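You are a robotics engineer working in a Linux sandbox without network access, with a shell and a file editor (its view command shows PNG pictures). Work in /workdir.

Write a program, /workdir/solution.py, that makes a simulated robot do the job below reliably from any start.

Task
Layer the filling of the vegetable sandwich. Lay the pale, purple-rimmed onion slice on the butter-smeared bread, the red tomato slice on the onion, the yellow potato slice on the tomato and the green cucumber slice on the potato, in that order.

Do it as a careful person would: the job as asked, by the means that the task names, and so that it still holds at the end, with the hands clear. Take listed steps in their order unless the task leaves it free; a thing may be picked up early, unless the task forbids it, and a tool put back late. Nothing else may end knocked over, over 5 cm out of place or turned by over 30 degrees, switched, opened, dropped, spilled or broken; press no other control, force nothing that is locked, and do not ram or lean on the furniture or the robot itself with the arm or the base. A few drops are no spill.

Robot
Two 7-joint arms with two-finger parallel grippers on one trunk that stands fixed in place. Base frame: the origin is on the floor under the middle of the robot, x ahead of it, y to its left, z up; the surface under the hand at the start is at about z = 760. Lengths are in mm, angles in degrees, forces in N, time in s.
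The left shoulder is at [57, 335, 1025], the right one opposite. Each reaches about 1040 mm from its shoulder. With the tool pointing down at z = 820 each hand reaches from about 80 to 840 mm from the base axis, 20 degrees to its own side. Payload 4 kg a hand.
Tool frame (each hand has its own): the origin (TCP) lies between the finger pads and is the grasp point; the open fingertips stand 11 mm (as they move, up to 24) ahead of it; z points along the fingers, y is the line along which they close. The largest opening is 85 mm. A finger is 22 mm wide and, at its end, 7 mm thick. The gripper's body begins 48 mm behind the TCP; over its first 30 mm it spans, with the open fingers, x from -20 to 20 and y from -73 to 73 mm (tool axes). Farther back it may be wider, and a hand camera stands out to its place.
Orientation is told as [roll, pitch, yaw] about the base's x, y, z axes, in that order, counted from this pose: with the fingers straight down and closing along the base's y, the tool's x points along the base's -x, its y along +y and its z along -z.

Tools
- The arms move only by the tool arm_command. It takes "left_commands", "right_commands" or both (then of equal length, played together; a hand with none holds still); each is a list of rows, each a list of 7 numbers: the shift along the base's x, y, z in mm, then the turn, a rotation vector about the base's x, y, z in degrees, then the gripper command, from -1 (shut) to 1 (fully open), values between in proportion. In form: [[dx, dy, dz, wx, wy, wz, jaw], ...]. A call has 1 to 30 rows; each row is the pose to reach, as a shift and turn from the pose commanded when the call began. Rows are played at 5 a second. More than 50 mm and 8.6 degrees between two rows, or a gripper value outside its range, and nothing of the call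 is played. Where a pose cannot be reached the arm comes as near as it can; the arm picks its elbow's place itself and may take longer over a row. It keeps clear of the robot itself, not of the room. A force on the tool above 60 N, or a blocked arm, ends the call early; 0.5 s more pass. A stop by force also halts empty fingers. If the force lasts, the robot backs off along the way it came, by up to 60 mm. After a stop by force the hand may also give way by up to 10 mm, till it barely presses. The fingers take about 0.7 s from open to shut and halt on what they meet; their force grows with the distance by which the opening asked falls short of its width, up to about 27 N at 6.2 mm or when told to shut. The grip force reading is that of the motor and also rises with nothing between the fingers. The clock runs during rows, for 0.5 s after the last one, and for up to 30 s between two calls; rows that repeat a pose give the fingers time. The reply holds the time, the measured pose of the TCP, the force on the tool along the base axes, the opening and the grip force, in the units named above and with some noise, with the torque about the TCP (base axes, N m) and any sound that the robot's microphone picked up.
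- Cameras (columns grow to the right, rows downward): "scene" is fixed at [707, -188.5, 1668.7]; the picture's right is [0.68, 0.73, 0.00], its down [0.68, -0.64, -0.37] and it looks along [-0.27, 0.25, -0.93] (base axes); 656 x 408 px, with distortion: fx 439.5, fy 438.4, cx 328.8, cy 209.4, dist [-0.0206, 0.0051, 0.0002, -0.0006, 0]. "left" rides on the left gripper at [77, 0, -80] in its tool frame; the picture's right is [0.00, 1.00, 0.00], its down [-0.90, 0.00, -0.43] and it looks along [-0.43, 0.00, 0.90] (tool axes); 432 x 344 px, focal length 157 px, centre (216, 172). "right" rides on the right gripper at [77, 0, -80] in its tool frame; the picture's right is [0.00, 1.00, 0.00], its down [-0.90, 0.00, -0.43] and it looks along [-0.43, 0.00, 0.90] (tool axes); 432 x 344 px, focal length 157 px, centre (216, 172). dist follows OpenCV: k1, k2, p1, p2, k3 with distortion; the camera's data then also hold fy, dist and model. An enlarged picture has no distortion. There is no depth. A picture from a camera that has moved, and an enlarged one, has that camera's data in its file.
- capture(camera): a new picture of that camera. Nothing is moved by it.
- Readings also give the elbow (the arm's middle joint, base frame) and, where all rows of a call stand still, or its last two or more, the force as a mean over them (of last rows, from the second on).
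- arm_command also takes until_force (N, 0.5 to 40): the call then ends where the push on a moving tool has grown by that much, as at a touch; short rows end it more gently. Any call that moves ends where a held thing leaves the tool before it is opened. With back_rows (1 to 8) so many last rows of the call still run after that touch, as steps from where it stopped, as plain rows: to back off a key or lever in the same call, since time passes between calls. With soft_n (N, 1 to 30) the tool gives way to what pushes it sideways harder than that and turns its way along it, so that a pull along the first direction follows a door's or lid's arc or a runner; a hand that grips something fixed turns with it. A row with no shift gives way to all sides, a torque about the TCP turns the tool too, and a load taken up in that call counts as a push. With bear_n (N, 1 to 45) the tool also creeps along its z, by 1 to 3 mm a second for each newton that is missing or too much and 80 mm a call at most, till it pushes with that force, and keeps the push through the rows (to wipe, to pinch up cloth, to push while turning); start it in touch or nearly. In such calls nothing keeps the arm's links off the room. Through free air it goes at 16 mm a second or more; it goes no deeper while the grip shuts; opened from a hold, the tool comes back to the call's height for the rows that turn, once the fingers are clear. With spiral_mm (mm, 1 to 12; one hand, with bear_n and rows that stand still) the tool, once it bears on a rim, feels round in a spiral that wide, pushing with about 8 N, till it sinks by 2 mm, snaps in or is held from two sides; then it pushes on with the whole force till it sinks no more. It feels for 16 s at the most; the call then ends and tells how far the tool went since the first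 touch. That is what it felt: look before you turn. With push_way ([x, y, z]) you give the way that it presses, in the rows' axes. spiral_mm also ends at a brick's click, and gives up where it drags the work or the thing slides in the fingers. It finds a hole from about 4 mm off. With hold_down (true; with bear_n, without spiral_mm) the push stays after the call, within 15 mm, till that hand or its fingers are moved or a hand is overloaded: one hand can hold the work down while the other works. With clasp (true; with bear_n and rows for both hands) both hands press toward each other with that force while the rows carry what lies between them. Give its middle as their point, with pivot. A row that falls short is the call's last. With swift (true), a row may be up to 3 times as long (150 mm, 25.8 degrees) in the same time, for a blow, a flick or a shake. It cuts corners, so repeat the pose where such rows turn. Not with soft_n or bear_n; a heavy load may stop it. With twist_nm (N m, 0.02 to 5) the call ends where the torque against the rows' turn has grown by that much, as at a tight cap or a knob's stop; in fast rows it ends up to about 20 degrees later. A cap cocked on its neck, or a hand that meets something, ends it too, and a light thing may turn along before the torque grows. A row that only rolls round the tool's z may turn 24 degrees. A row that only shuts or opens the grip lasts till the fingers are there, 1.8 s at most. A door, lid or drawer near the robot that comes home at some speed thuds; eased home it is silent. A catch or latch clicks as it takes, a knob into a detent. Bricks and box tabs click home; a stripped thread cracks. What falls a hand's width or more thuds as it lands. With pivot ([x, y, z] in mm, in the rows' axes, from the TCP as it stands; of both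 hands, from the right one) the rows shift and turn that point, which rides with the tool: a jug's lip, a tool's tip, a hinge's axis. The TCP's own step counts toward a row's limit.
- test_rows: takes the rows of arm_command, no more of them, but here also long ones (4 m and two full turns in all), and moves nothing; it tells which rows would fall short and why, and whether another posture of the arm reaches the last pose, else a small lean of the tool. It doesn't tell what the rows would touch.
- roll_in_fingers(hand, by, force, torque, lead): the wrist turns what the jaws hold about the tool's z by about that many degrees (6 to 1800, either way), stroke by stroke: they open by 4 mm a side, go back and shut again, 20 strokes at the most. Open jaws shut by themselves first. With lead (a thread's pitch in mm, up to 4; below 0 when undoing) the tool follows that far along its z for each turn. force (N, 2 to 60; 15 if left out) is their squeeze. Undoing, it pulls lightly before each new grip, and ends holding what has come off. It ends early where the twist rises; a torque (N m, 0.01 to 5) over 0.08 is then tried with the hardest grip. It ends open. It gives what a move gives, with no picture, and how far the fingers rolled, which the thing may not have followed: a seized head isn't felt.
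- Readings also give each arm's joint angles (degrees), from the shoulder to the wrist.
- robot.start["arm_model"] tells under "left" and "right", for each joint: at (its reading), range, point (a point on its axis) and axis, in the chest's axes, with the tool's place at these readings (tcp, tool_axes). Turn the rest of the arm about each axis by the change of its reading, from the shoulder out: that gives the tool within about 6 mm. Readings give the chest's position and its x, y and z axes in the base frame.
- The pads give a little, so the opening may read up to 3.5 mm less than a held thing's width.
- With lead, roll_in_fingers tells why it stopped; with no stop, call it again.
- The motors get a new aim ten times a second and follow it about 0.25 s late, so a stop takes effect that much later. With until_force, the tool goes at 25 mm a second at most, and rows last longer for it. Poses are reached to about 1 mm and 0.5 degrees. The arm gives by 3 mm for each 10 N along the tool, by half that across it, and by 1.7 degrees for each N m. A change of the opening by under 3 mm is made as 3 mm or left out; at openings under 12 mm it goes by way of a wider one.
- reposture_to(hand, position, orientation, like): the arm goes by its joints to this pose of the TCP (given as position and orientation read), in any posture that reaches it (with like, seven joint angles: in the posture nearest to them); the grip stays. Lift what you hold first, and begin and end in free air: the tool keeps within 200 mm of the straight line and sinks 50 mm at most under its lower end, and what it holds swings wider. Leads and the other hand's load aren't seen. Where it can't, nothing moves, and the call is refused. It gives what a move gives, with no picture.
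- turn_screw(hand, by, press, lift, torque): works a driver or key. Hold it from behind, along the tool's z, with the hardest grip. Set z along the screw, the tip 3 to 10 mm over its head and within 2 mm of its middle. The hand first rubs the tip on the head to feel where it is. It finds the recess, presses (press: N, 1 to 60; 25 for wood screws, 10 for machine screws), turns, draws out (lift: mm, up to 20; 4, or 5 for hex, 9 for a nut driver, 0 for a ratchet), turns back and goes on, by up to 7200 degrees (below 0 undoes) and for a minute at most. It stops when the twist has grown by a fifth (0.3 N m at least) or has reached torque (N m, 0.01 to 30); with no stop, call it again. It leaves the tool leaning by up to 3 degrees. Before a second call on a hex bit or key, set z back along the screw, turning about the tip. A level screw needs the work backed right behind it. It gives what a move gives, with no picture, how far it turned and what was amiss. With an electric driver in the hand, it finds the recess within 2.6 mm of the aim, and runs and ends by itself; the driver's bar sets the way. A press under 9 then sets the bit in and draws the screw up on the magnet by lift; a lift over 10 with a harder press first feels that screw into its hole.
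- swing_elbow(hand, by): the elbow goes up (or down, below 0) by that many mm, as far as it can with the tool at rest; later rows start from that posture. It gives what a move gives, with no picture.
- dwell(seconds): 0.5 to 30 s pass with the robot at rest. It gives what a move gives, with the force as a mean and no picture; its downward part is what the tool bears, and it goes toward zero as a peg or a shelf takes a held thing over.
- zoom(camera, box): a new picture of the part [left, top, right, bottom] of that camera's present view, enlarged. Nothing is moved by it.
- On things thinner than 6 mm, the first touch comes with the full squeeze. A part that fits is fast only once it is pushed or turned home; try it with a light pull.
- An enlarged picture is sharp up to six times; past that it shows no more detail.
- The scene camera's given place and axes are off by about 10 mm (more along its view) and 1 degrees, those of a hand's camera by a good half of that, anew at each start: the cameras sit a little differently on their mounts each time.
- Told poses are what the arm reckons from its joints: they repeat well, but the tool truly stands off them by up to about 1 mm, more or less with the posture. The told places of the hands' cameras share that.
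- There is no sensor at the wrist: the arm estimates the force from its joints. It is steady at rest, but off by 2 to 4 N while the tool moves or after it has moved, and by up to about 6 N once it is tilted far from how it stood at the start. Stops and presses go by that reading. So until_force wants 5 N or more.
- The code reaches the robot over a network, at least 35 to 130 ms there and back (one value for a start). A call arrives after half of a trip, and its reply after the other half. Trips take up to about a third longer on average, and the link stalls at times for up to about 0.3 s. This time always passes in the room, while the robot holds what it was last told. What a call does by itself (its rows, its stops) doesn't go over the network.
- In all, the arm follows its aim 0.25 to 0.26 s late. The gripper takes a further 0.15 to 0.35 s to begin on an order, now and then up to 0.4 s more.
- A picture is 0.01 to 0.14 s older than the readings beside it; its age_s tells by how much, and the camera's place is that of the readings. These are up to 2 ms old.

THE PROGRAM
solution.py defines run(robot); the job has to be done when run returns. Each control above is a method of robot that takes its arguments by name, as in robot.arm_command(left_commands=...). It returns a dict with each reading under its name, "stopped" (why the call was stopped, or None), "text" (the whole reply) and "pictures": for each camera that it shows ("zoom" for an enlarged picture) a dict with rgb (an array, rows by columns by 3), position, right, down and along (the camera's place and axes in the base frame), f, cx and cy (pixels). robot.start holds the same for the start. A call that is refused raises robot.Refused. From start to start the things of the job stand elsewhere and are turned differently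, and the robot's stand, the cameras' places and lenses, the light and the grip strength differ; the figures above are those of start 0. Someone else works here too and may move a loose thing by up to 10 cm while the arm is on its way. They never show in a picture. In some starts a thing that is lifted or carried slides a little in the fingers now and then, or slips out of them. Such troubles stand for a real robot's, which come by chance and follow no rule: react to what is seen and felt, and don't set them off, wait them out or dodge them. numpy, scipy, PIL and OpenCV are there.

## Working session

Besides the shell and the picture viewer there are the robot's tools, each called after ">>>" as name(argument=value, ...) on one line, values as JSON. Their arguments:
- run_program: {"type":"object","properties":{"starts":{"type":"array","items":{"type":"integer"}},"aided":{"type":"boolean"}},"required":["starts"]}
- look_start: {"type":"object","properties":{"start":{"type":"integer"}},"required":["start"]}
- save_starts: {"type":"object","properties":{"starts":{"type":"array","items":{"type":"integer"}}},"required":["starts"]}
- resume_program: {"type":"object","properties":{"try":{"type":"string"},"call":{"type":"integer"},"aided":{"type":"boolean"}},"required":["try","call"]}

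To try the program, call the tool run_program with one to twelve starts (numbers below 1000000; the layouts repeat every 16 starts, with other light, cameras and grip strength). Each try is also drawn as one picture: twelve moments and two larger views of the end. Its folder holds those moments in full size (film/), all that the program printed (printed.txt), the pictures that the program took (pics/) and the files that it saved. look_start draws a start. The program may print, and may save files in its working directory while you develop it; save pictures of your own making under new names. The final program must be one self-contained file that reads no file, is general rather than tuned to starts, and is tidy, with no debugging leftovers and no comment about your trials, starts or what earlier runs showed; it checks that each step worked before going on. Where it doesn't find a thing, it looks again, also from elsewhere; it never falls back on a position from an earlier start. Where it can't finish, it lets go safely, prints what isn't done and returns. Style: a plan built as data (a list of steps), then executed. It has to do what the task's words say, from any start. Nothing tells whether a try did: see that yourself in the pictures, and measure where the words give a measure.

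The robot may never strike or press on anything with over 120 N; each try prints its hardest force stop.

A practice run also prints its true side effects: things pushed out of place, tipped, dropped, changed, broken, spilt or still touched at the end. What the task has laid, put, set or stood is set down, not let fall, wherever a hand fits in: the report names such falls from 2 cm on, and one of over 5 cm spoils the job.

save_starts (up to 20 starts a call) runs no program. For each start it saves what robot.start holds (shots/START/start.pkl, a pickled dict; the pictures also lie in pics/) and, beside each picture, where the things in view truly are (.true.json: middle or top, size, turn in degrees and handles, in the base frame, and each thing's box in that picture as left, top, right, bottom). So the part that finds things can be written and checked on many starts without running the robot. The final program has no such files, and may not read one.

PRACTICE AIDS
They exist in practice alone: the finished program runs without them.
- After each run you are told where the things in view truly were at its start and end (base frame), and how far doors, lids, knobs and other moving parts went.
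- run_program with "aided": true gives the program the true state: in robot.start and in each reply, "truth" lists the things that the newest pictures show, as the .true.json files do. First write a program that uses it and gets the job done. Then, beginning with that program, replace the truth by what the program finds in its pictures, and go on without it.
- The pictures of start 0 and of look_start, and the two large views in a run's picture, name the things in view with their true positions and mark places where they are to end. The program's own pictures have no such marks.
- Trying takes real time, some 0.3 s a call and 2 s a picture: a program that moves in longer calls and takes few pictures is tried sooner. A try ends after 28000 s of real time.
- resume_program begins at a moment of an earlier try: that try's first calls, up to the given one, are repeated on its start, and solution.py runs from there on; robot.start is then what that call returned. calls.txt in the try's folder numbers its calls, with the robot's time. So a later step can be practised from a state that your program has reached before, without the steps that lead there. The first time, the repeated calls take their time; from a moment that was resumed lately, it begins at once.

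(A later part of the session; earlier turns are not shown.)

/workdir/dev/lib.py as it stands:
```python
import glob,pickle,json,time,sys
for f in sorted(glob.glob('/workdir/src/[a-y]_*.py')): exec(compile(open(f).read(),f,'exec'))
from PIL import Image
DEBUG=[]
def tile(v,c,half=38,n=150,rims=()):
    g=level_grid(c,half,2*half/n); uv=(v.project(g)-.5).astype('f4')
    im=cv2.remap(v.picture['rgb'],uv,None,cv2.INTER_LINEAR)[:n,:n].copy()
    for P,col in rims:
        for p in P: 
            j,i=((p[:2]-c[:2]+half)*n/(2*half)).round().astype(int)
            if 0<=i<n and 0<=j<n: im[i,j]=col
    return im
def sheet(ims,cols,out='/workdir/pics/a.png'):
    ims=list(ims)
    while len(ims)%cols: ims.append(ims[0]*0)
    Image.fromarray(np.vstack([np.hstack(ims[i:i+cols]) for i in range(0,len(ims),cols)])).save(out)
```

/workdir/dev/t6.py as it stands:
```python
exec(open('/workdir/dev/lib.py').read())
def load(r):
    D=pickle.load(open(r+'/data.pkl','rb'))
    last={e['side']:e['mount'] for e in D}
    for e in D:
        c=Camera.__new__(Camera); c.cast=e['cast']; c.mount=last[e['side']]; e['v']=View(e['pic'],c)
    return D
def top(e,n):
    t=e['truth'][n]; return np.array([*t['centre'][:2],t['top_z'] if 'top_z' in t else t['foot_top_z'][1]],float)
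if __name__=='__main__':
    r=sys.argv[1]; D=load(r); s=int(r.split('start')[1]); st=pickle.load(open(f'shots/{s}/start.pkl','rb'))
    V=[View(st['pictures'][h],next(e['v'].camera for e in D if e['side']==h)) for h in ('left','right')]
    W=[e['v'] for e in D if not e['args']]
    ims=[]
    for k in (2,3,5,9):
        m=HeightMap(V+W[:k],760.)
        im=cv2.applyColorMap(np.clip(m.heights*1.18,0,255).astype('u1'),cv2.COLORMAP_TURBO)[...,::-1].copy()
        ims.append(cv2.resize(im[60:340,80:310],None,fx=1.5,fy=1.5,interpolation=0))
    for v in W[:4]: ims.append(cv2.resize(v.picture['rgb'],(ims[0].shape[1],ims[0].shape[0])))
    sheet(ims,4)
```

```bash
cd /workdir && for d in runs/012_*; do echo "## $d"; cat $d/log.txt; echo; done; echo; cat runs/010_start0/log.txt
```

```text
## runs/012_start0

 onion slice stroke 3.05 lean 2: 45.5>46.0/0.63 45.0>45.7/1.40 44.5>45.4/1.78 44.0>45.4/2.10 43.5>44.3/3.53 
 tomato slice stroke 3.05 lean 0: 50.5>50.4/0.23 49.5>49.7/0.75 49.0>50.0/0.95 48.5>49.3/0.08S 48.0>47.9/0.10 47.5>47.9/0.05 DENT
 boiled potato slice stroke 4.2 lean 0: 40.5>40.3/0.38 40.0>40.3/0.10 39.5>40.0/0.67 39.0>39.6/1.55 38.5>39.2/2.03 38.0>38.2/0.10S 37.5>37.1/0.57 37.0>37.1/0.07 36.5>36.7/1.17 36.0>36.7/1.80 35.5>36.4/2.45 
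 cucumber slice stroke 8.0 lean 17: 37.5>37.4/0.70 37.0>38.2/0.47 36.5>36.7/0.03S 36.0>35.6/0.08 35.5>35.6/0.03 DENT
## runs/012_start1

 onion slice stroke 3.05 lean 0: 46.5>46.4/0.25 45.5>45.6/0.95 45.0>45.5/1.32 44.5>45.1/1.78 44.0>45.1/2.13 43.5>45.1/2.07 43.0>44.5/3.43 
 tomato slice stroke 3.05 lean 0: 49.5>49.6/0.83 49.0>49.3/0.68 48.5>48.3/0.07S 48.0>48.3/0.08 47.5>47.2/0.05 DENT
 boiled potato slice stroke 4.2 lean 0: 41.5>41.6/0.47 41.0>41.6/0.03 40.5>40.8/0.60 40.0>40.3/1.57 39.5>40.3/2.12 39.0>40.3/2.07 38.5>40.0/2.80 
 cucumber slice stroke 8.0 lean 0: 36.5>36.5/0.25 36.0>36.8/0.55 35.5>36.5/0.87 35.0>36.0/1.50 34.5>36.0/1.93 34.0>35.5/3.40 
## runs/012_start10

 onion slice stroke 4.2 lean 0: 46.5>46.8/0.90 46.0>46.8/0.42 45.5>46.4/1.50 45.0>46.0/2.28 44.5>45.6/2.57 
 tomato slice stroke 8.0 lean 0: 47.5>47.6/0.48 47.0>47.6/0.37 46.5>46.8/0.70 46.0>46.4/1.50 45.5>46.0/2.00 45.0>45.6/3.02 
 boiled potato slice stroke 3.05 lean 0: 46.5>46.8/0.80 46.0>46.8/0.92 45.5>46.4/1.60 45.0>46.0/2.12 44.5>45.6/2.47 44.0>45.6/3.15 
 cucumber slice stroke 3.05 lean 0: 35.5>35.6/0.82 35.0>36.0/0.58 34.5>35.1/0.02 34.0>34.4/0.07 33.5>33.6/0.05 DENT
## runs/012_start11

 onion slice stroke 8.0 lean 0: 46.5>46.4/0.45 46.0>46.4/0.10 45.5>45.6/1.25 45.0>45.6/2.02 44.5>45.2/2.78 
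 tomato slice stroke 3.05 lean 0: 50.5>50.4/0.28 50.0>50.4/0.17 49.5>49.7/0.78 49.0>49.2/0.92 48.5>47.7/2.98 
 boiled potato slice stroke 3.05 lean 0: 
 cucumber slice stroke 4.2 lean 0: 
## runs/012_start2

 onion slice stroke 8.0 lean 0: 46.5>46.7/0.87 46.0>46.7/0.35 45.5>45.2/4.32 
 tomato slice stroke 3.05 lean 0: 50.5>50.5/0.60 50.0>50.8/0.60 49.5>49.9/0.87 49.0>49.6/1.32 48.5>48.7/1.68 48.0>48.6/2.30 47.5>48.4/2.45 47.0>46.7/4.32 
 boiled potato slice stroke 3.05 lean 0: 39.5>39.7/0.92 39.0>40.0/0.92 38.5>39.1/1.18 38.0>38.9/2.03 37.5>37.7/0.08S 37.0>36.8/0.10 36.5>36.8/0.07 DENT
 cucumber slice stroke 4.2 lean 0: 37.5>37.7/1.02 37.0>37.1/1.88 36.5>37.1/2.60 
## runs/012_start3

 onion slice stroke 8.0 lean 0: 45.5>45.6/0.57 45.0>45.6/0.52 44.5>45.1/1.55 44.0>44.8/2.07 43.5>44.8/2.72 
 tomato slice stroke 3.05 lean 0: 48.5>48.3/0.18 48.0>48.3/0.22 47.5>47.7/0.63 47.0>46.1/2.17 46.5>46.1/2.10 46.0>46.4/1.52 45.5>46.1/2.17 45.0>46.0/2.43 44.5>44.8/0.08S 44.0>44.0/0.15 43.5>44.0/0.40 43.0>43.2/0.40 42.5>42.9/1.10 42.0>41.6/2.43 41.5>41.3/2.57S 
 boiled potato slice stroke 3.05 lean 0: 45.0>45.1/0.97 44.5>44.8/1.73 44.0>44.5/2.17 43.5>44.5/2.80 
 cucumber slice stroke 4.2 lean 21: 38.5>38.4/0.60 38.0>38.7/0.23 37.5>38.1/0.92 37.0>37.6/1.62 36.5>37.6/2.53 
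## runs/012_start5

 onion slice stroke 3.05 lean 0: 46.5>46.5/0.32 46.0>46.5/0.05 45.5>46.0/1.05 45.0>45.5/2.15 44.5>45.2/2.32 44.0>45.2/2.73 
 tomato slice stroke 3.05 lean 4: 47.5>47.5/0.92 47.0>48.0/0.65 46.5>46.8/0.07S 46.0>46.0/0.05 45.5>46.0/0.05 DENT
 boiled potato slice stroke 4.2 lean 0: 46.0>46.0/0.48 45.5>46.0/0.35 45.0>45.5/1.13 44.5>45.2/1.72 44.0>44.8/2.23 43.5>44.8/2.38 43.0>43.5/1.40S 42.5>43.2/2.15 42.0>43.2/2.62 
 cucumber slice stroke 8.0 lean 0: 35.0>35.2/0.60 34.5>34.8/1.55 34.0>34.8/2.18 33.5>34.5/2.52 
## runs/012_start6

 onion slice stroke 4.2 lean 0: 49.5>49.7/0.45 49.0>49.7/0.63 48.5>49.2/1.33 48.0>48.7/1.75 47.5>48.5/2.70 
 tomato slice stroke 8.0 lean 0: 50.5>50.9/0.92 50.0>50.9/0.88 49.5>49.2/0.03S 49.0>49.2/0.07 48.5>48.5/0.08 DENT
 boiled potato slice stroke 3.05 lean 0: 44.5>44.4/0.72 44.0>44.9/0.68 43.5>42.7/3.90 
 cucumber slice stroke 3.05 lean 0: 35.5>35.5/1.17 35.0>36.0/0.67 34.5>34.8/0.03S 34.0>34.1/0.05 33.5>34.1/0.07 DENT

   0.0 == survey try 0
  14.4  leads {'bread': ([438.0, -33.0], [-24.0, 0.0, 0.0], 2), 'onion': ([697.0, 29.0], [-17.2, -5.4, 0.0], 2), 'tomato': ([589.0, 123.0], [-6.0, -4.8, 0.0], 2), 'potato': ([428.0, 125.0], [4.4, 8.4, 0.0], 2), 'cucumber': ([778.0, -24.0], [-17.8, -5.2, 0.0], 2)}
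  14.4 == check bread try 0
  30.4  sight left bread [465.0, -29.3, 792.0] err [3.0, 3.7, 0.0] cam z 1042.0 lean 0.0
  55.6    mount 7 [3.57, 1.69, -1.79, -0.27, 0.29, -0.02] [460.6, -31.4, 792.4] miss 0.10
  55.6    mount 7 [3.58, 1.67, -1.76, -0.28, 0.29, -0.03] [460.7, -31.6, 792.4] miss 0.09
  55.6    mount 7 [3.59, 1.66, -1.75, -0.28, 0.29, -0.03] [460.7, -31.9, 792.4] miss 0.09
  55.6  measure bread ([460.7, -31.9, 792.4], 'err', [-1.3, 1.1, 0.4], 'grad', [0.0, 0.0], False)
  55.6 == pick onion try 0
  59.9  sight left onion [715.4, 34.2, 767.0] err [1.4, 0.2, 0.0] cam z 989.0 lean 0.0
  64.8  measure onion ([715.4, 34.1, 767.7], 'err', [1.4, 0.1, 0.7], 'grad', [-0.0, 0.0], [45.5, 49.0])
  64.8  grasp left onion turn -10 lean 2 tilt 0
  83.2      jaw 44.9 45.7 0.4
  87.5    PINCH True vision 45.6 asked 44.9 read 45.7 gf 0.7
  89.4    hold [0.6, -0.3, 16.2] err [0.3, 0.4, -0.4] gf 0.3 w 45.7 tilt 0
  89.4 == lay onion try 0
  96.2    carry top 844.8 goal [413.7, 10.4, 833.6]
  96.2    hold [0.8, -0.5, 16.2] err [0.4, -0.5, -0.7] gf 0.4 w 45.7 tilt 0
 102.5    set down at [460.8, -31.7, 792.4] err [-1.2, 1.3, 0.4]
 102.5 == check onion try 0
 105.0  sight left onion [461.2, -32.7, 801.2] err [1.2, -0.7, 2.2] cam z 1023.0 lean 0.0
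 110.0  measure onion ([461.2, -32.6, 799.7], 'err', [1.2, -0.6, 0.7], 'grad', [0.01, 0.01], [45.0, 48.4])
 110.0 == pick tomato try 0
 114.7  sight left tomato [594.6, 128.7, 768.0] err [-0.4, 0.7, 0.0] cam z 990.0 lean 0.0
 119.7  measure tomato ([594.8, 128.3, 769.3], 'err', [-0.2, 0.3, 1.3], 'grad', [0.05, 0.02], [46.2, 51.3])
 119.7  grasp left tomato turn 10 lean 0 tilt 0
 131.6      jaw 49.9 50.0 0.2
 134.3      jaw 49.0 49.3 0.5
 140.8      jaw 48.1 48.2 1.1
 145.1    PINCH True vision 48.8 asked 48.1 read 49.0 gf 1.0
 147.0    hold [2.0, 0.2, 14.6] err [-1.3, -0.2, -1.0] gf 0.9 w 48.2 tilt 0
 147.0 == lay tomato try 0
 152.1    carry top 840.5 goal [414.0, 10.6, 840.3]
 152.1    hold [1.8, -0.3, 14.6] err [-1.2, 1.1, -0.2] gf 0.4 w 48.2 tilt 0
 158.4    set down at [461.1, -32.4, 799.7] err [1.1, -0.4, 0.7]
 158.4 == check tomato try 0
 161.0  sight left tomato [462.1, -33.4, 809.7] err [-0.9, 0.6, 1.7] cam z 1032.0 lean 0.0
 165.9  measure tomato ([462.0, -33.2, 807.8], 'err', [-1.0, 0.8, -0.2], 'grad', [0.03, -0.03], [47.3, 50.7])
 165.9 == pick potato try 0
 170.1  sight left potato [424.2, 118.3, 768.0] err [0.2, 1.3, 0.0] cam z 990.0 lean 0.0
 174.9  measure potato ([424.3, 118.3, 768.8], 'err', [0.3, 1.3, 0.8], 'grad', [-0.01, -0.0], [39.9, 49.0])
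 174.9  grasp left potato turn -10 lean 0 tilt 0
 192.9      jaw 39.2 39.6 0.9
 200.4    STOP arm_command stopped in row 3 (left hand): the held thing left the tool; the commanded pose is now the 
 200.4      jaw 38.3 40.0 1.0
 207.2      jaw 40.7 40.3 0.2
 208.4      jaw 36.5 36.7 0.8
 212.6    PINCH True vision 39.9 asked 36.5 read 36.7 gf 1.0
 214.6    hold [-1.9, -0.1, 16.1] err [0.7, 0.7, 0.1] gf 1.2 w 36.7 tilt 0
 214.6 == lay potato try 0
 218.3    carry top 849.9 goal [417.5, 7.1, 849.9]
 218.3    hold [-4.9, 1.7, 16.1] err [-2.6, 0.9, -0.9] gf 1.2 w 36.7 tilt 0
 224.6    set down at [462.0, -33.3, 807.8] err [-1.0, 0.7, -0.2]
 224.6 == check potato try 0
 227.4  sight left potato [464.6, -33.3, 817.0] err [0.6, 0.7, 1.0] cam z 1040.0 lean 0.0
 232.4  measure potato ([464.5, -33.4, 812.9], 'err', [0.5, 0.6, -3.1], 'grad', [0.02, -0.05], [40.0, 48.6])
 232.4 == pick cucumber try 0
 237.9  sight left cucumber [796.3, -17.8, 766.0] err [0.3, 1.2, 0.0] cam z 988.0 lean 8.0
 242.9  measure cucumber ([796.2, -18.0, 766.4], 'err', [0.2, 1.0, 0.4], 'grad', [0.0, 0.01], [35.3, 38.3])
 242.9  grasp left cucumber turn -10 lean 20 tilt 0
 260.5      jaw 34.6 35.3 1.1
 264.8    PINCH True vision 35.3 asked 34.6 read 35.3 gf 0.7
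 266.8    hold [-6.1, -0.1, 20.0] err [0.6, 1.1, 0.2] gf 0.7 w 35.3 tilt 0
 266.8 == lay cucumber try 0
 274.9    carry top 857.8 goal [417.6, 8.8, 857.8]
 274.9    hold [-6.6, -0.2, 19.8] err [0.1, 1.2, 0.0] gf 0.3 w 35.3 tilt 0
 281.1    set down at [464.9, -33.7, 812.9] err [0.9, 0.3, -3.1]
 281.1 == check cucumber try 0
 283.6  sight left cucumber [465.1, -34.6, 820.6] err [0.1, 0.4, -1.4] cam z 1043.0 lean 0.0
 288.7  measure cucumber ([465.0, -34.3, 820.9], 'err', [-0.0, 0.7, -1.1], 'grad', [-0.07, 0.03], [35.4, 36.2])
 288.7 == withdraw try 0
```

```bash
cd /workdir && cat runs/010_start13/log.txt | head -80; cat runs/010_start7/log.txt | grep -v jaw | head -80
```

```text
   0.0 == survey try 0
  14.6  leads {'bread': ([516.0, -78.0], [4.0, 5.0, 0.0], 2), 'onion': ([750.0, -418.0], [7.6, -2.0, 0.0], 2), 'tomato': ([809.0, -44.0], [8.0, 11.0, 0.0], 2), 'potato': ([688.0, 167.0], [-17.0, 0.2, 0.0], 2), 'cucumber': ([664.0, 7.0], [7.8, 0.6, 0.0], 2)}
  14.6 == check bread try 0
  30.1  sight right bread [504.0, -76.6, 792.0] err [-8.0, 6.4, 0.0] cam z 1071.0 lean 0.0
  52.5    mount 7 [2.66, -4.2, 8.83, -0.08, 0.19, -0.27] [505.4, -79.4, 792.0] miss 0.25
  52.5    mount 7 [2.63, -4.15, 8.84, -0.06, 0.2, -0.27] [505.4, -79.4, 792.1] miss 0.25
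  52.5    mount 7 [2.62, -4.14, 8.85, -0.05, 0.2, -0.27] [505.3, -79.5, 792.0] miss 0.25
  52.5  measure bread ([505.3, -79.5, 792.0], 'err', [-6.7, 3.5, 0.0], 'grad', [0.0, 0.0], False)
  52.5 == pick onion try 0
  57.7  sight right onion [742.3, -417.3, 767.0] err [0.3, -1.3, 0.0] cam z 1059.0 lean 0.0
  63.7    SHORT right [656.0, -492.7, 1014.2] -6.884054001579836 0.0 by 10.8 [-175.4, -62.9, -86.2, 42.3, -73.8, 112.0, 34.6]
  63.7  measure onion ([742.2, -417.2, 767.3], 'err', [0.2, -1.2, 0.3], 'grad', [-0.0, 0.0], [45.3, 49.1])
  63.7  grasp right onion turn 110 lean 0 tilt 0
  66.8 == pick onion try 1
  66.8 == pick onion try 2
  66.8 == pick onion try 3
  66.8 == pick onion try 4
  66.8 == pick onion try 5
  66.8 == pick onion try 6
  66.8 == withdraw try 6
  66.8 == withdraw try 6
  66.8 == withdraw try 6
   0.0 == survey try 0
  14.8  leads {'bread': ([585.0, -354.0], [-1.0, -5.0, 0.0], 1), 'onion': ([644.0, -605.0], [-8.0, 21.0, 0.0], 2), 'tomato': ([785.0, -389.0], [-9.2, -6.4, 0.0], 2), 'potato': ([706.0, -378.0], [-6.4, 19.6, 0.0], 2), 'cucumber': ([739.0, -592.0], [-10.4, 19.2, 0.0], 2)}
  14.8 == check bread try 0
  29.4  sight right bread [583.2, -353.7, 792.0] err [-2.8, -4.7, 0.0] cam z 1071.0 lean 0.0
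  53.2    mount 7 [-4.36, 0.81, -6.7, -0.06, -0.58, 0.62] [585.4, -348.2, 791.7] miss 0.18
  53.2    mount 7 [-4.22, 0.8, -6.71, -0.06, -0.61, 0.63] [585.5, -348.3, 791.6] miss 0.18
  53.2    mount 7 [-4.24, 0.79, -6.69, -0.06, -0.6, 0.63] [585.6, -348.4, 791.6] miss 0.18
  53.2  measure bread ([585.6, -348.4, 791.6], 'err', [-0.4, 0.6, -0.4], 'grad', [0.0, 0.0], False)
  53.2 == pick onion try 0
  57.0  sight right onion [651.9, -626.1, 767.0] err [-0.1, -0.1, 0.0] cam z 992.0 lean 0.0
  62.0  measure onion ([651.8, -626.2, 766.5], 'err', [-0.2, -0.2, -0.5], 'grad', [-0.02, -0.0], [45.4, 49.0])
  62.0  grasp right onion turn 20 lean 0 tilt 0
  84.9    PINCH True vision 45.4 asked 44.7 read 45.5 gf 0.2
  86.9    hold [1.2, 0.1, 16.7] err [0.9, -0.7, 0.0] gf 0.2 w 45.5 tilt 1
  86.9 == lay onion try 0
  95.4    carry top 917.0 goal [522.4, -346.7, 833.3]
  95.4    hold [1.2, 0.1, 16.7] err [0.3, 0.2, -0.1] gf 0.4 w 45.5 tilt 0
 101.8    set down at [586.2, -347.8, 791.6] err [0.2, 1.2, -0.4]
 101.8 == check onion try 0
 105.0  sight right onion [585.4, -348.1, 800.3] err [-0.6, -1.1, 1.3] cam z 1068.0 lean 0.0
 110.8  measure onion ([585.4, -348.0, 799.6], 'err', [-0.6, -1.0, 0.6], 'grad', [0.01, 0.0], [44.7, 48.4])
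 110.8 == pick tomato try 0
 115.2  sight right tomato [793.4, -384.2, 768.0] err [-0.6, -1.2, 0.0] cam z 994.0 lean 0.0
 120.3  measure tomato ([793.1, -384.1, 768.6], 'err', [-0.9, -1.1, 0.6], 'grad', [0.01, 0.01], [46.7, 50.9])
 120.3  grasp right tomato turn 50 lean 5 tilt 0
 142.4    PINCH True vision 48.2 asked 47.5 read 48.1 gf 0.8
 144.4    hold [0.5, -1.8, 15.9] err [-1.6, -0.3, -1.0] gf 0.6 w 47.5 tilt 0
 144.4 == lay tomato try 0
 152.1    carry top 914.5 goal [521.5, -348.2, 841.4]
 152.1    hold [0.6, -1.2, 15.9] err [-1.0, 0.4, -0.9] gf 0.2 w 47.5 tilt 1
 158.6    set down at [585.9, -347.4, 799.6] err [-0.1, -0.4, 0.6]
 158.6 == check tomato try 0
 161.3  sight right tomato [585.3, -348.5, 809.5] err [-0.7, 0.5, 1.5] cam z 1074.0 lean 0.0
 166.8  measure tomato ([585.3, -348.3, 807.4], 'err', [-0.7, 0.7, -0.6], 'grad', [0.02, -0.08], [47.3, 51.6])
 166.8 == pick potato try 0
 169.8  sight right potato [711.5, -398.7, 768.0] err [-0.5, -0.7, 0.0] cam z 995.0 lean 0.0
 174.7  measure potato ([711.6, -398.6, 767.8], 'err', [-0.4, -0.6, -0.2], 'grad', [-0.01, -0.01], [39.7, 49.0])
 174.7  grasp right potato turn -20 lean 0 tilt 0
 195.0    STOP arm_command stopped in row 3 (right hand): the held thing left the tool; the commanded pose is now the
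 205.1    PINCH True vision 43.9 asked 41.4 read 41.6 gf 0.6
 207.0    hold [-0.7, -0.8, 15.8] err [0.8, -0.8, 0.1] gf 0.7 w 41.6 tilt 0
 207.0 == lay potato try 0
 213.8    carry top 917.0 goal [524.0, -347.5, 849.2]
 213.8    hold [0.9, -0.6, 15.8] err [2.6, -0.5, -0.9] gf 1.1 w 41.6 tilt 0
 220.2    set down at [585.7, -347.9, 807.4] err [-0.3, 1.1, -0.6]
 220.2 == check potato try 0
 223.1  sight right potato [583.4, -348.1, 817.3] err [-0.6, -0.1, 1.3] cam z 1069.0 lean 0.0
 228.9  measure potato ([583.5, -347.8, 814.1], 'err', [-0.5, 0.2, -1.9], 'grad', [0.0, -0.11], [39.5, 47.9])
 228.9 == pick cucumber try 0
 233.1  sight right cucumber [747.4, -611.1, 766.0] err [-1.6, -0.1, 0.0] cam z 993.0 lean 0.0
 238.5  measure cucumber ([747.5, -611.5, 764.9], 'err', [-1.5, -0.5, -1.1], 'grad', [0.01, 0.01], [35.4, 38.1])
 238.5  grasp right cucumber turn -30 lean 5 tilt 0
 261.0    PINCH True vision 38.0 asked 37.3 read 38.0 gf 0.9
 263.0    hold [0.6, -0.6, 19.0] err [0.2, -1.9, -0.1] gf 1.6 w 38.0 tilt 0
 263.0 == lay cucumber try 0
 272.2    carry top 920.5 goal [519.2, -346.8, 857.0]
 272.2    hold [-0.8, -0.3, 18.9] err [-0.4, -0.6, -0.5] gf 0.9 w 38.0 tilt 0
 278.4    set down at [583.8, -347.5, 814.1] err [-0.2, 0.5, -1.9]
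 278.4 == check cucumber try 0
 281.4  sight right cucumber [583.6, -347.6, 821.8] err [-1.4, -1.6, -0.2] cam z 1069.0 lean 0.0
 287.2    tri 3 [583.9, -347.9, 821.4] miss 0.80
 287.2    tri 3 [583.9, -347.9, 821.4] miss 0.87
 287.2  measure cucumber ([583.9, -347.9, 821.4], 'err', [-1.1, -1.9, -0.6], 'grad', [-0.01, -0.06], [35.6, 37.6])
 287.2 == withdraw try 0
```

```bash
cd /workdir && tail -25 runs/010_start13/calls.txt | cut -c1-260; cat runs/010_start13/printed.txt | head; python3 -c "
import pickle,numpy as np
for s in (13,11,0):
    st=pickle.load(open(f'shots/{s}/start.pkl','rb'))
    print(s,st['left_joint angles'],st['right_joint angles'])
m=st['arm_model']
for h in m: print(h,{k:np.round(v,2).tolist() for k,v in m[h].items()})
import collections
print([ (s,[round(q) for q in pickle.load(open(f'shots/{s}/start.pkl','rb'))['right_joint angles']]) for s in range(0,16)])
print([ (s,[round(q) for q in pickle.load(open(f'shots/{s}/start.pkl','rb'))['left_joint angles']]) for s in range(0,16)])
"
```

```text
7 14.7 s capture
8 30.1 s arm_command
9 30.1 s capture
10 30.2 s zoom
11 32.9 s arm_command
12 33.0 s zoom
13 35.6 s arm_command
14 35.6 s zoom
15 39.6 s arm_command
16 39.7 s zoom
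17 44.3 s arm_command
18 44.3 s zoom
19 48.5 s arm_command
20 48.6 s zoom
21 52.5 s arm_command
22 52.6 s zoom
23 57.7 s arm_command
24 57.7 s capture
25 57.8 s zoom
26 60.6 s arm_command
27 60.7 s zoom
28 63.7 s arm_command
29 63.8 s zoom
30 66.0 s arm_command
31 66.8 s arm_command
pick onion: row 1 steps farther than a row can; nothing moved
pick onion: row 1 steps farther than a row can; nothing moved
pick onion: row 1 steps farther than a row can; nothing moved
pick onion: row 1 steps farther than a row can; nothing moved
pick onion: row 1 steps farther than a row can; nothing moved
pick onion: row 1 steps farther than a row can; nothing moved
pick onion: row 1 steps farther than a row can; nothing moved
withdraw: row 1 steps farther than a row can; nothing moved
withdraw: row 1 steps farther than a row can; nothing moved
withdraw: row 1 steps farther than a row can; nothing moved
13 [4.6, 29.0, -27.2, 75.5, 13.1, 78.5, 148.6] [-37.7, 34.4, -79.2, 85.7, 33.7, 87.5, 139.1]
11 [7.2, 20.1, -30.6, 81.7, 10.2, 80.8, 142.2] [37.7, 29.8, 64.2, 90.2, -27.3, 77.3, -150.3]
0 [-29.6, 23.9, -57.9, 82.9, 20.3, 84.2, 152.0] [-23.2, 32.0, -63.3, 80.8, 28.4, 84.2, 140.8]Traceback (most recent call last):
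  File "<string>", line 7, in <module>
    for h in m: print(h,{k:np.round(v,2).tolist() for k,v in m[h].items()})
                           ~~~~~~~~^^^^^
    return _wrapfunc(a, 'round', decimals=decimals, out=out)
    return _wrapit(obj, method, *args, **kwds)
    result = getattr(arr, method)(*args, **kwds)
numpy._core._exceptions._UFuncOutputCastingError: Cannot cast ufunc 'multiply' output from dtype('float64') to dtype('bool') with casting rule 'same_kind'
```

```bash
cd /workdir && python3 -c "
import pickle,numpy as np
st=pickle.load(open('shots/0/start.pkl','rb'))
m=st['arm_model']
for h in ('left','right'): print(h,m[h])
print({k:v for k,v in m.items() if k not in ('left','right')})
for h in ('right','left'):
  for s in range(16): print(h,s,[round(q) for q in pickle.load(open(f'shots/{s}/start.pkl','rb'))[h+'_joint angles']])
"
```

```text
left {'at': [-29.62, 23.94, -57.87, 82.94, 20.26, 84.18, 151.98], 'range': [[-175.0, 175.0], [-126.0, 126.0], [-175.0, 175.0], [2.0, 145.0], [-175.0, 175.0], [-117.0, 117.0], [-175.0, 175.0]], 'point': [[60.0, 330.0, -128.4], [57.3, 334.7, 0.0], [128.4, 382.4, 192.3], [200.0, 419.2, 386.7], [380.4, 316.4, 367.7], [473.4, 266.7, 356.9], [473.3, 266.7, 189.5]], 'axis': [[0.0, 0.0, -1.0], [-0.4942, 0.8693, 0.0], [0.3528, 0.2006, 0.9139], [0.41, 0.8449, -0.3437], [0.8781, -0.4675, -0.1018], [0.47, 0.8826, 0.0009], [0.0, 0.001, -1.0]], 'slides': [False, False, False, False, False, False, False], 'tcp': [473.3, 266.9, 47.4], 'tool_axes': [[-1.0, 0.0004, 0.0], [0.0004, 1.0, 0.001], [0.0, 0.001, -1.0]]}
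right {'at': [-23.23, 31.98, -63.25, 80.84, 28.38, 84.17, 140.83], 'range': [[-175.0, 175.0], [-126.0, 126.0], [-175.0, 175.0], [2.0, 145.0], [-175.0, 175.0], [-117.0, 117.0], [-175.0, 175.0]], 'point': [[60.0, -330.0, -128.4], [57.9, -334.9, 0.0], [157.7, -384.7, 178.5], [256.8, -424.1, 359.9], [414.3, -288.7, 342.0], [495.9, -222.0, 331.4], [496.0, -221.7, 164.0]], 'axis': [[0.0, 0.0, 1.0], [0.3944, 0.9189, 0.0], [-0.4866, 0.2089, -0.8483], [-0.5186, 0.7123, 0.4729], [-0.7715, -0.6282, 0.1003], [-0.6314, 0.7755, 0.0001], [-0.001, -0.0009, 1.0]], 'slides': [False, False, False, False, False, False, False], 'tcp': [496.1, -221.6, 21.9], 'tool_axes': [[-1.0, 0.0003, -0.001], [0.0003, 1.0, 0.0009], [0.001, 0.0009, -1.0]]}
{}
right 0 [-23, 32, -63, 81, 28, 84, 141]
right 1 [-14, 29, -49, 79, 21, 82, 146]
right 2 [-9, 33, -44, 86, 24, 71, 142]
right 3 [-34, 32, -75, 82, 31, 89, 141]
right 4 [-39, 6, 5, 98, 0, 76, -136]
right 5 [-2, 20, -41, 84, 14, 81, 140]
right 6 [7, 21, -32, 79, 11, 84, 141]
right 7 [2, 5, 31, 109, -3, 67, -149]
right 8 [-24, 30, -63, 79, 27, 86, 143]
right 9 [-27, 32, -66, 82, 29, 84, 142]
right 10 [-6, 20, -44, 86, 14, 80, 141]
right 11 [38, 30, 64, 90, -27, 77, -150]
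right 12 [1, 21, -39, 80, 13, 83, 140]
right 13 [-38, 34, -79, 86, 34, 88, 139]
right 14 [-13, 17, -48, 86, 13, 82, 144]
right 15 [-9, 34, -46, 85, 25, 72, 140]
left 0 [-30, 24, -58, 83, 20, 84, 152]
left 1 [-29, 26, -59, 86, 22, 81, 150]
left 2 [-26, 37, -54, 83, 30, 75, 150]
left 3 [-12, 28, -46, 78, 20, 82, 147]
left 4 [-8, 32, -44, 83, 22, 74, 143]
left 5 [-15, 28, -47, 84, 21, 76, 147]
left 6 [-14, 36, -37, 78, 22, 74, 156]
left 7 [47, 37, 3, 52, -2, 91, 135]
left 8 [0, 32, -37, 73, 19, 81, 144]
left 9 [-6, 26, -36, 77, 15, 82, 150]
left 10 [1, 30, -29, 83, 14, 71, 148]
left 11 [7, 20, -31, 82, 10, 81, 142]
left 12 [-10, 22, -31, 89, 12, 73, 158]
left 13 [5, 29, -27, 76, 13, 78, 149]
left 14 [-26, 28, -59, 86, 24, 80, 146]
left 15 [-17, 29, -52, 80, 23, 82, 145]
```

```bash
cd /workdir && cat > solution.py <<'EOF'
import numpy as np
def run(robot):
    s=robot.start; print(s['right_position'],s['right_orientation'],s['right_joint angles'],s['right_elbow']); print(s['text'][:900])
    r=robot.test_rows(right_commands=[[0,0,0,0,0,a,1] for a in (8,16,24,60,110)]); print({k:v for k,v in r.items() if k!='pictures'})
    r=robot.test_rows(right_commands=[[20,20,0,0,0,0,1]]); print({k:v for k,v in r.items() if k!='pictures'})
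    r=robot.arm_command(right_commands=[[0,0,0,0,0,0,1]]*2); print(r['right_position'],r['right_orientation'],r['right_joint angles'],r['stopped']); print(r['text'][:300])
    r=robot.arm_command(right_commands=[[0,0,10,0,0,0,1]]*2); print(r['right_position'],r['right_orientation'],r['right_joint angles'],r['stopped']); print(r['text'][:300])
    r=robot.reposture_to(hand='right',position=[620,-400,1080],orientation=[0,0,180],like=[-20,30,-50,80,20,84,0]); print(r['right_position'],r['right_orientation'],r['right_joint angles'],r['stopped'],r['time_s']); print(r['text'][:300])
EOF
```

```text
(no output)
```

>>> resume_program(try="010_start13", call=28)

```text
start 13: the program ran to its end; ended at 73 s after 5 calls; force stops 0; side effects: none; picture: runs/013_start13/film.png
truly, at the start (base frame, mm): onion slice middle [742.0, -416.0, 764.0], turned -125.0 degrees; butter-smeared bread slice middle [512.0, -83.0, 786.0]; tomato slice middle [801.0, -55.0, 764.0], turned 154.0 degrees; boiled potato slice middle [705.0, 167.0, 764.0], turned -124.0 degrees; cucumber slice middle [656.0, 6.0, 763.0], turned -93.0 degrees; steel butter spoon middle [503.0, -281.0, 766.0], turned 77.0 degrees; steel plate of salad slices middle [540.0, 355.0, 769.0], turned -90.0 degrees; bread slice middle [498.0, -88.0, 773.0]; speckled side plate middle [496.0, -91.0, 769.0], turned -90.0 degrees; block of soft butter middle [835.0, 211.0, 777.0]; steel butter dish middle [835.0, 210.0, 767.0], turned -90.0 degrees; tomato ketchup bottle flip lid middle [875.0, -400.0, 960.0], turned to -0.0 degrees (shut 0.0, open 150.0); steel bowl of green chutney middle [878.0, 50.0, 782.0], turned -90.0 degrees
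truly, at the end (base frame, mm): onion slice middle [742.0, -416.0, 764.0], turned -125.0 degrees; butter-smeared bread slice middle [512.0, -83.0, 786.0]; tomato slice middle [801.0, -55.0, 764.0], turned 154.0 degrees; boiled potato slice middle [705.0, 167.0, 764.0], turned -124.0 degrees; cucumber slice middle [656.0, 6.0, 763.0], turned -93.0 degrees; tomato ketchup bottle flip lid middle [875.0, -400.0, 960.0], turned to -0.0 degrees (shut 0.0, open 150.0); lunch box lid middle [730.0, -573.0, 827.0], turned to -0.0 degrees (shut 0.0, open 105.0); steel plate of salad slices middle [540.0, 355.0, 769.0], turned -90.0 degrees; tomato ketchup bottle middle [875.0, -400.0, 858.0], turned -98.0 degrees; steel butter spoon middle [503.0, -281.0, 766.0], turned 77.0 degrees; lunch box middle [730.0, -570.0, 782.0], turned -2.0 degrees; steel plate of onion and potato middle [540.0, 610.0, 769.0], turned -90.0 degrees; tiny steel salt bowl middle [852.0, -305.0, 774.0], turned -90.0 degrees; kitchen timer middle [890.0, -530.0, 777.0], turned -90.0 degrees
truly, parts that move: tomato ketchup bottle flip lid turns from 0 (shut) to 150 (open) degrees: -0 at the start, -0 to -0 on the way, -0 at the end; lunch box lid turns from 0 (shut) to 105 (open) degrees: -0 at the start, -0 to -0 on the way, -0 at the end; dial turns from 0 (shut) to 355 (open) degrees: 0 at the start, 0 to 0 on the way, 0 at the end; sandwich press lid turns from 0 (shut) to 100 (open) degrees: -0 at the start, -0 to -0 on the way, -0 at the end
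.1]
left_orientation: [0.1, 29.8, 179.9]
left_ft_force: [0.9, 2.3, 0.8]
left_ft_torque: [-0.22, 0.21, -0.01]
left_grip_width: 85.1
left_finger_force: 0.0
left_joint angles: [-30.7, -14.9, -3.2, 125.9, -20.8, 43.9, 39.4]
left_elbow: [-36.0, 278.9, 1431.0]
right_position: [656.9, -481.8, 1014.1]
right_orientation: [-0.2, 0.2, 172.9]
right_ft_force: [0.5, -0.6, -1.2]
right_ft_torque: [0.31, 0.14, -0.02]
right_grip_width: 85.1
right_finger_force: 0.2
right_joint angles: [-175.4, -62.9, -86.2, 42.3, -73.8, 112.0, 34.6]
right_elbow: [434.9, -288.0, 1211.0]
right hand out of reach, approached as far as the arm can: row 12 (row 12: joint 1 at its end (1 is at the shoulder); short by 11.0 mm and 0.0 degrees)
right joints allow a turn about the tool's z of: [210.0, -140.0]
chest position: [-0.0, -0.2, 1024.9]
chest axes: [[1.0, -0.0001, 0.0], [0.0001,
{'stopped': None, 'text': 'every row is in reach', 'every row is in reach': ''}
{'stopped': None, 'text': 'right hand would fall short: row 1 (row 1: joint 1 at its end (1 is at the shoulder); short by 8.0 mm and 0.0 degrees; another posture of the arm reaches the last pose)', 'right hand would fall short': 'row 1 (row 1: joint 1 at its end (1 is at the shoulder); short by 8.0 mm and 0.0 degrees; another posture of the arm reaches the last pose)'}
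[657.0, -481.5, 1014.2] [-0.1, 0.3, 172.9] [-175.3, -62.9, -86.3, 42.3, -73.7, 112.0, 34.6] None
time_s: 64.8
left_position: [380.1, 409.7, 1050.1]
left_orientation: [0.1, 29.8, 179.9]
left_ft_force: [1.0, 2.3, 0.6]
left_mean force: [1.06, 2.17, 0.66]
left_ft_torque: [-0.23, 0.2, -0.01]
left_grip_width: 85.1
left_finger_force: 0.2
left_joint angles: [-30.7, -14.9, -3.2, 125.9, -20.8, 44.0, 39.4
[657.0, -481.3, 1018.0] [0.0, 0.3, 173.4] [-175.5, -63.4, -83.6, 41.7, -76.2, 113.4, 35.0] None
time_s: 65.6
left_position: [380.0, 409.8, 1050.1]
left_orientation: [0.1, 29.8, 179.9]
left_ft_force: [1.0, 2.0, 0.6]
left_ft_torque: [-0.19, 0.21, 0.01]
left_grip_width: 85.1
left_finger_force: 0.0
left_joint angles: [-30.7, -14.9, -3.2, 125.9, -20.8, 44.0, 39.4]
left_elbow: [-36.0, 278.9, 1431.0]
[619.9, -399.7, 1079.9] [0.0, -0.1, -179.9] [-15.6, 38.2, -21.0, 47.8, 12.9, 95.8, 0.3] None 73.4
time_s: 73.4
left_position: [379.9, 409.7, 1050.3]
left_orientation: [0.1, 29.8, 179.9]
left_ft_force: [0.0, 1.9, 0.2]
left_ft_torque: [-0.19, 0.06, 0.02]
left_grip_width: 85.1
left_finger_force: 0.0
left_joint angles: [-30.7, -15.0, -3.2, 125.9, -20.7, 44.0, 39.4]
left_elbow: [-37.0, 278.9, 1431.1]
```

```bash
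cd /workdir && cat > solution.py <<'EOF'
import numpy as np
def run(robot):
    s=robot.start; print(s['right_position'])
    def show(r): print(r['right_position'],r['right_orientation'],r['right_joint angles'],r['stopped'],[l for l in r['text'].splitlines() if 'reach' in l or 'command' in l])
    show(robot.arm_command(right_commands=[[0,25,0,0,0,0,1],[0,50,0,0,0,0,1],[0,80,0,0,0,0,1],[0,80,0,0,0,0,1]]))
    show(robot.arm_command(right_commands=[[0,-40*k,0,0,0,0,1] for k in (1,2,3,4,4)]))
    show(robot.arm_command(right_commands=[[0,40*k,0,0,0,0,1] for k in (1,2,3,4,4)]))
    print(robot.test_rows(right_commands=[[0,-40*k,0,0,0,0,1] for k in (1,2,3,4,4)])['text'])
    print(robot.test_rows(right_commands=[[40*k,0,0,0,0,0,1] for k in range(1,9)])['text'])
    print(robot.test_rows(right_commands=[[-20*k,40*k,0,0,0,0,1] for k in range(1,22)])['text'])
EOF
python3 dev/t6.py runs/010_start7
```

```text
(no output)
```

>>> resume_program(try="010_start13", call=28)

```text
start 13: the program ran to its end; ended at 68 s after 6 calls; force stops 0; side effects: none; picture: runs/014_start13/film.png
truly, at the start (base frame, mm): onion slice middle [742.0, -416.0, 764.0], turned -125.0 degrees; butter-smeared bread slice middle [512.0, -83.0, 786.0]; tomato slice middle [801.0, -55.0, 764.0], turned 154.0 degrees; boiled potato slice middle [705.0, 167.0, 764.0], turned -124.0 degrees; cucumber slice middle [656.0, 6.0, 763.0], turned -93.0 degrees; steel butter spoon middle [503.0, -281.0, 766.0], turned 77.0 degrees; steel plate of salad slices middle [540.0, 355.0, 769.0], turned -90.0 degrees; bread slice middle [498.0, -88.0, 773.0]; speckled side plate middle [496.0, -91.0, 769.0], turned -90.0 degrees; block of soft butter middle [835.0, 211.0, 777.0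]; steel butter dish middle [835.0, 210.0, 767.0], turned -90.0 degrees; tomato ketchup bottle flip lid middle [875.0, -400.0, 960.0], turned to -0.0 degrees (shut 0.0, open 150.0); steel bowl of green chutney middle [878.0, 50.0, 782.0], turned -90.0 degrees
truly, at the end (base frame, mm): onion slice middle [742.0, -416.0, 764.0], turned -125.0 degrees; butter-smeared bread slice middle [512.0, -83.0, 786.0]; tomato slice middle [801.0, -55.0, 764.0], turned 154.0 degrees; boiled potato slice middle [705.0, 167.0, 764.0], turned -124.0 degrees; cucumber slice middle [656.0, 6.0, 763.0], turned -93.0 degrees; tomato ketchup bottle flip lid middle [875.0, -400.0, 960.0], turned to -0.0 degrees (shut 0.0, open 150.0); tomato ketchup bottle middle [875.0, -400.0, 858.0], turned -98.0 degrees; steel butter spoon middle [503.0, -281.0, 766.0], turned 77.0 degrees; tiny steel salt bowl middle [852.0, -305.0, 774.0], turned -90.0 degrees; lunch box lid middle [730.0, -573.0, 827.0], turned to -0.0 degrees (shut 0.0, open 105.0); steel plate of salad slices middle [540.0, 355.0, 769.0], turned -90.0 degrees; lunch box middle [730.0, -570.0, 782.0], turned -2.0 degrees; small steel dip bowl middle [888.0, -200.0, 778.0], turned -90.0 degrees; bread slice middle [498.0, -88.0, 773.0]; speckled side plate middle [496.0, -91.0, 769.0], turned -90.0 degrees; steel plate of onion and potato middle [540.0, 610.0, 769.0], turned -90.0 degrees
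truly, parts that move: tomato ketchup bottle flip lid turns from 0 (shut) to 150 (open) degrees: -0 at the start, -0 to -0 on the way, -0 at the end; lunch box lid turns from 0 (shut) to 105 (open) degrees: -0 at the start, -0 to -0 on the way, -0 at the end; sandwich press lid turns from 0 (shut) to 100 (open) degrees: -0 at the start, -0 to -0 on the way, -0 at the end
[656.9, -481.8, 1014.1]
[657.1, -401.6, 1015.1] [-0.1, 0.3, 172.9] [-165.4, -59.8, -92.2, 47.6, -65.7, 108.1, 29.3] None []
[657.2, -484.0, 1013.4] [0.2, 0.3, 173.4] [-175.4, -61.5, -90.6, 42.4, -69.5, 109.8, 34.6] None ['right hand out of reach, approached as far as the arm can: row 3 (row 3: joint 1 at its end (1 is at the shoulder); short by 39.0 mm and 0.0 degrees)']
[657.2, -322.2, 1014.7] [0.3, 0.4, 173.4] [-156.8, -59.7, -91.5, 49.2, -65.2, 107.7, 23.0] None []
every row is in reach
right hand would fall short: row 2, 3, 4, 5, 6, 7, 8 (row 2: joint 1 at its end (1 is at the shoulder); short by 8.0 mm and 0.0 degrees; no clear posture reaches the last pose from here)
right hand would fall short: row 15, 16, 17, 18, 19, 20, 21 (row 15: joint 4 at its end (1 is at the shoulder); short by 5.0 mm and 0.0 degrees; no clear posture reaches the last pose from here)
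```

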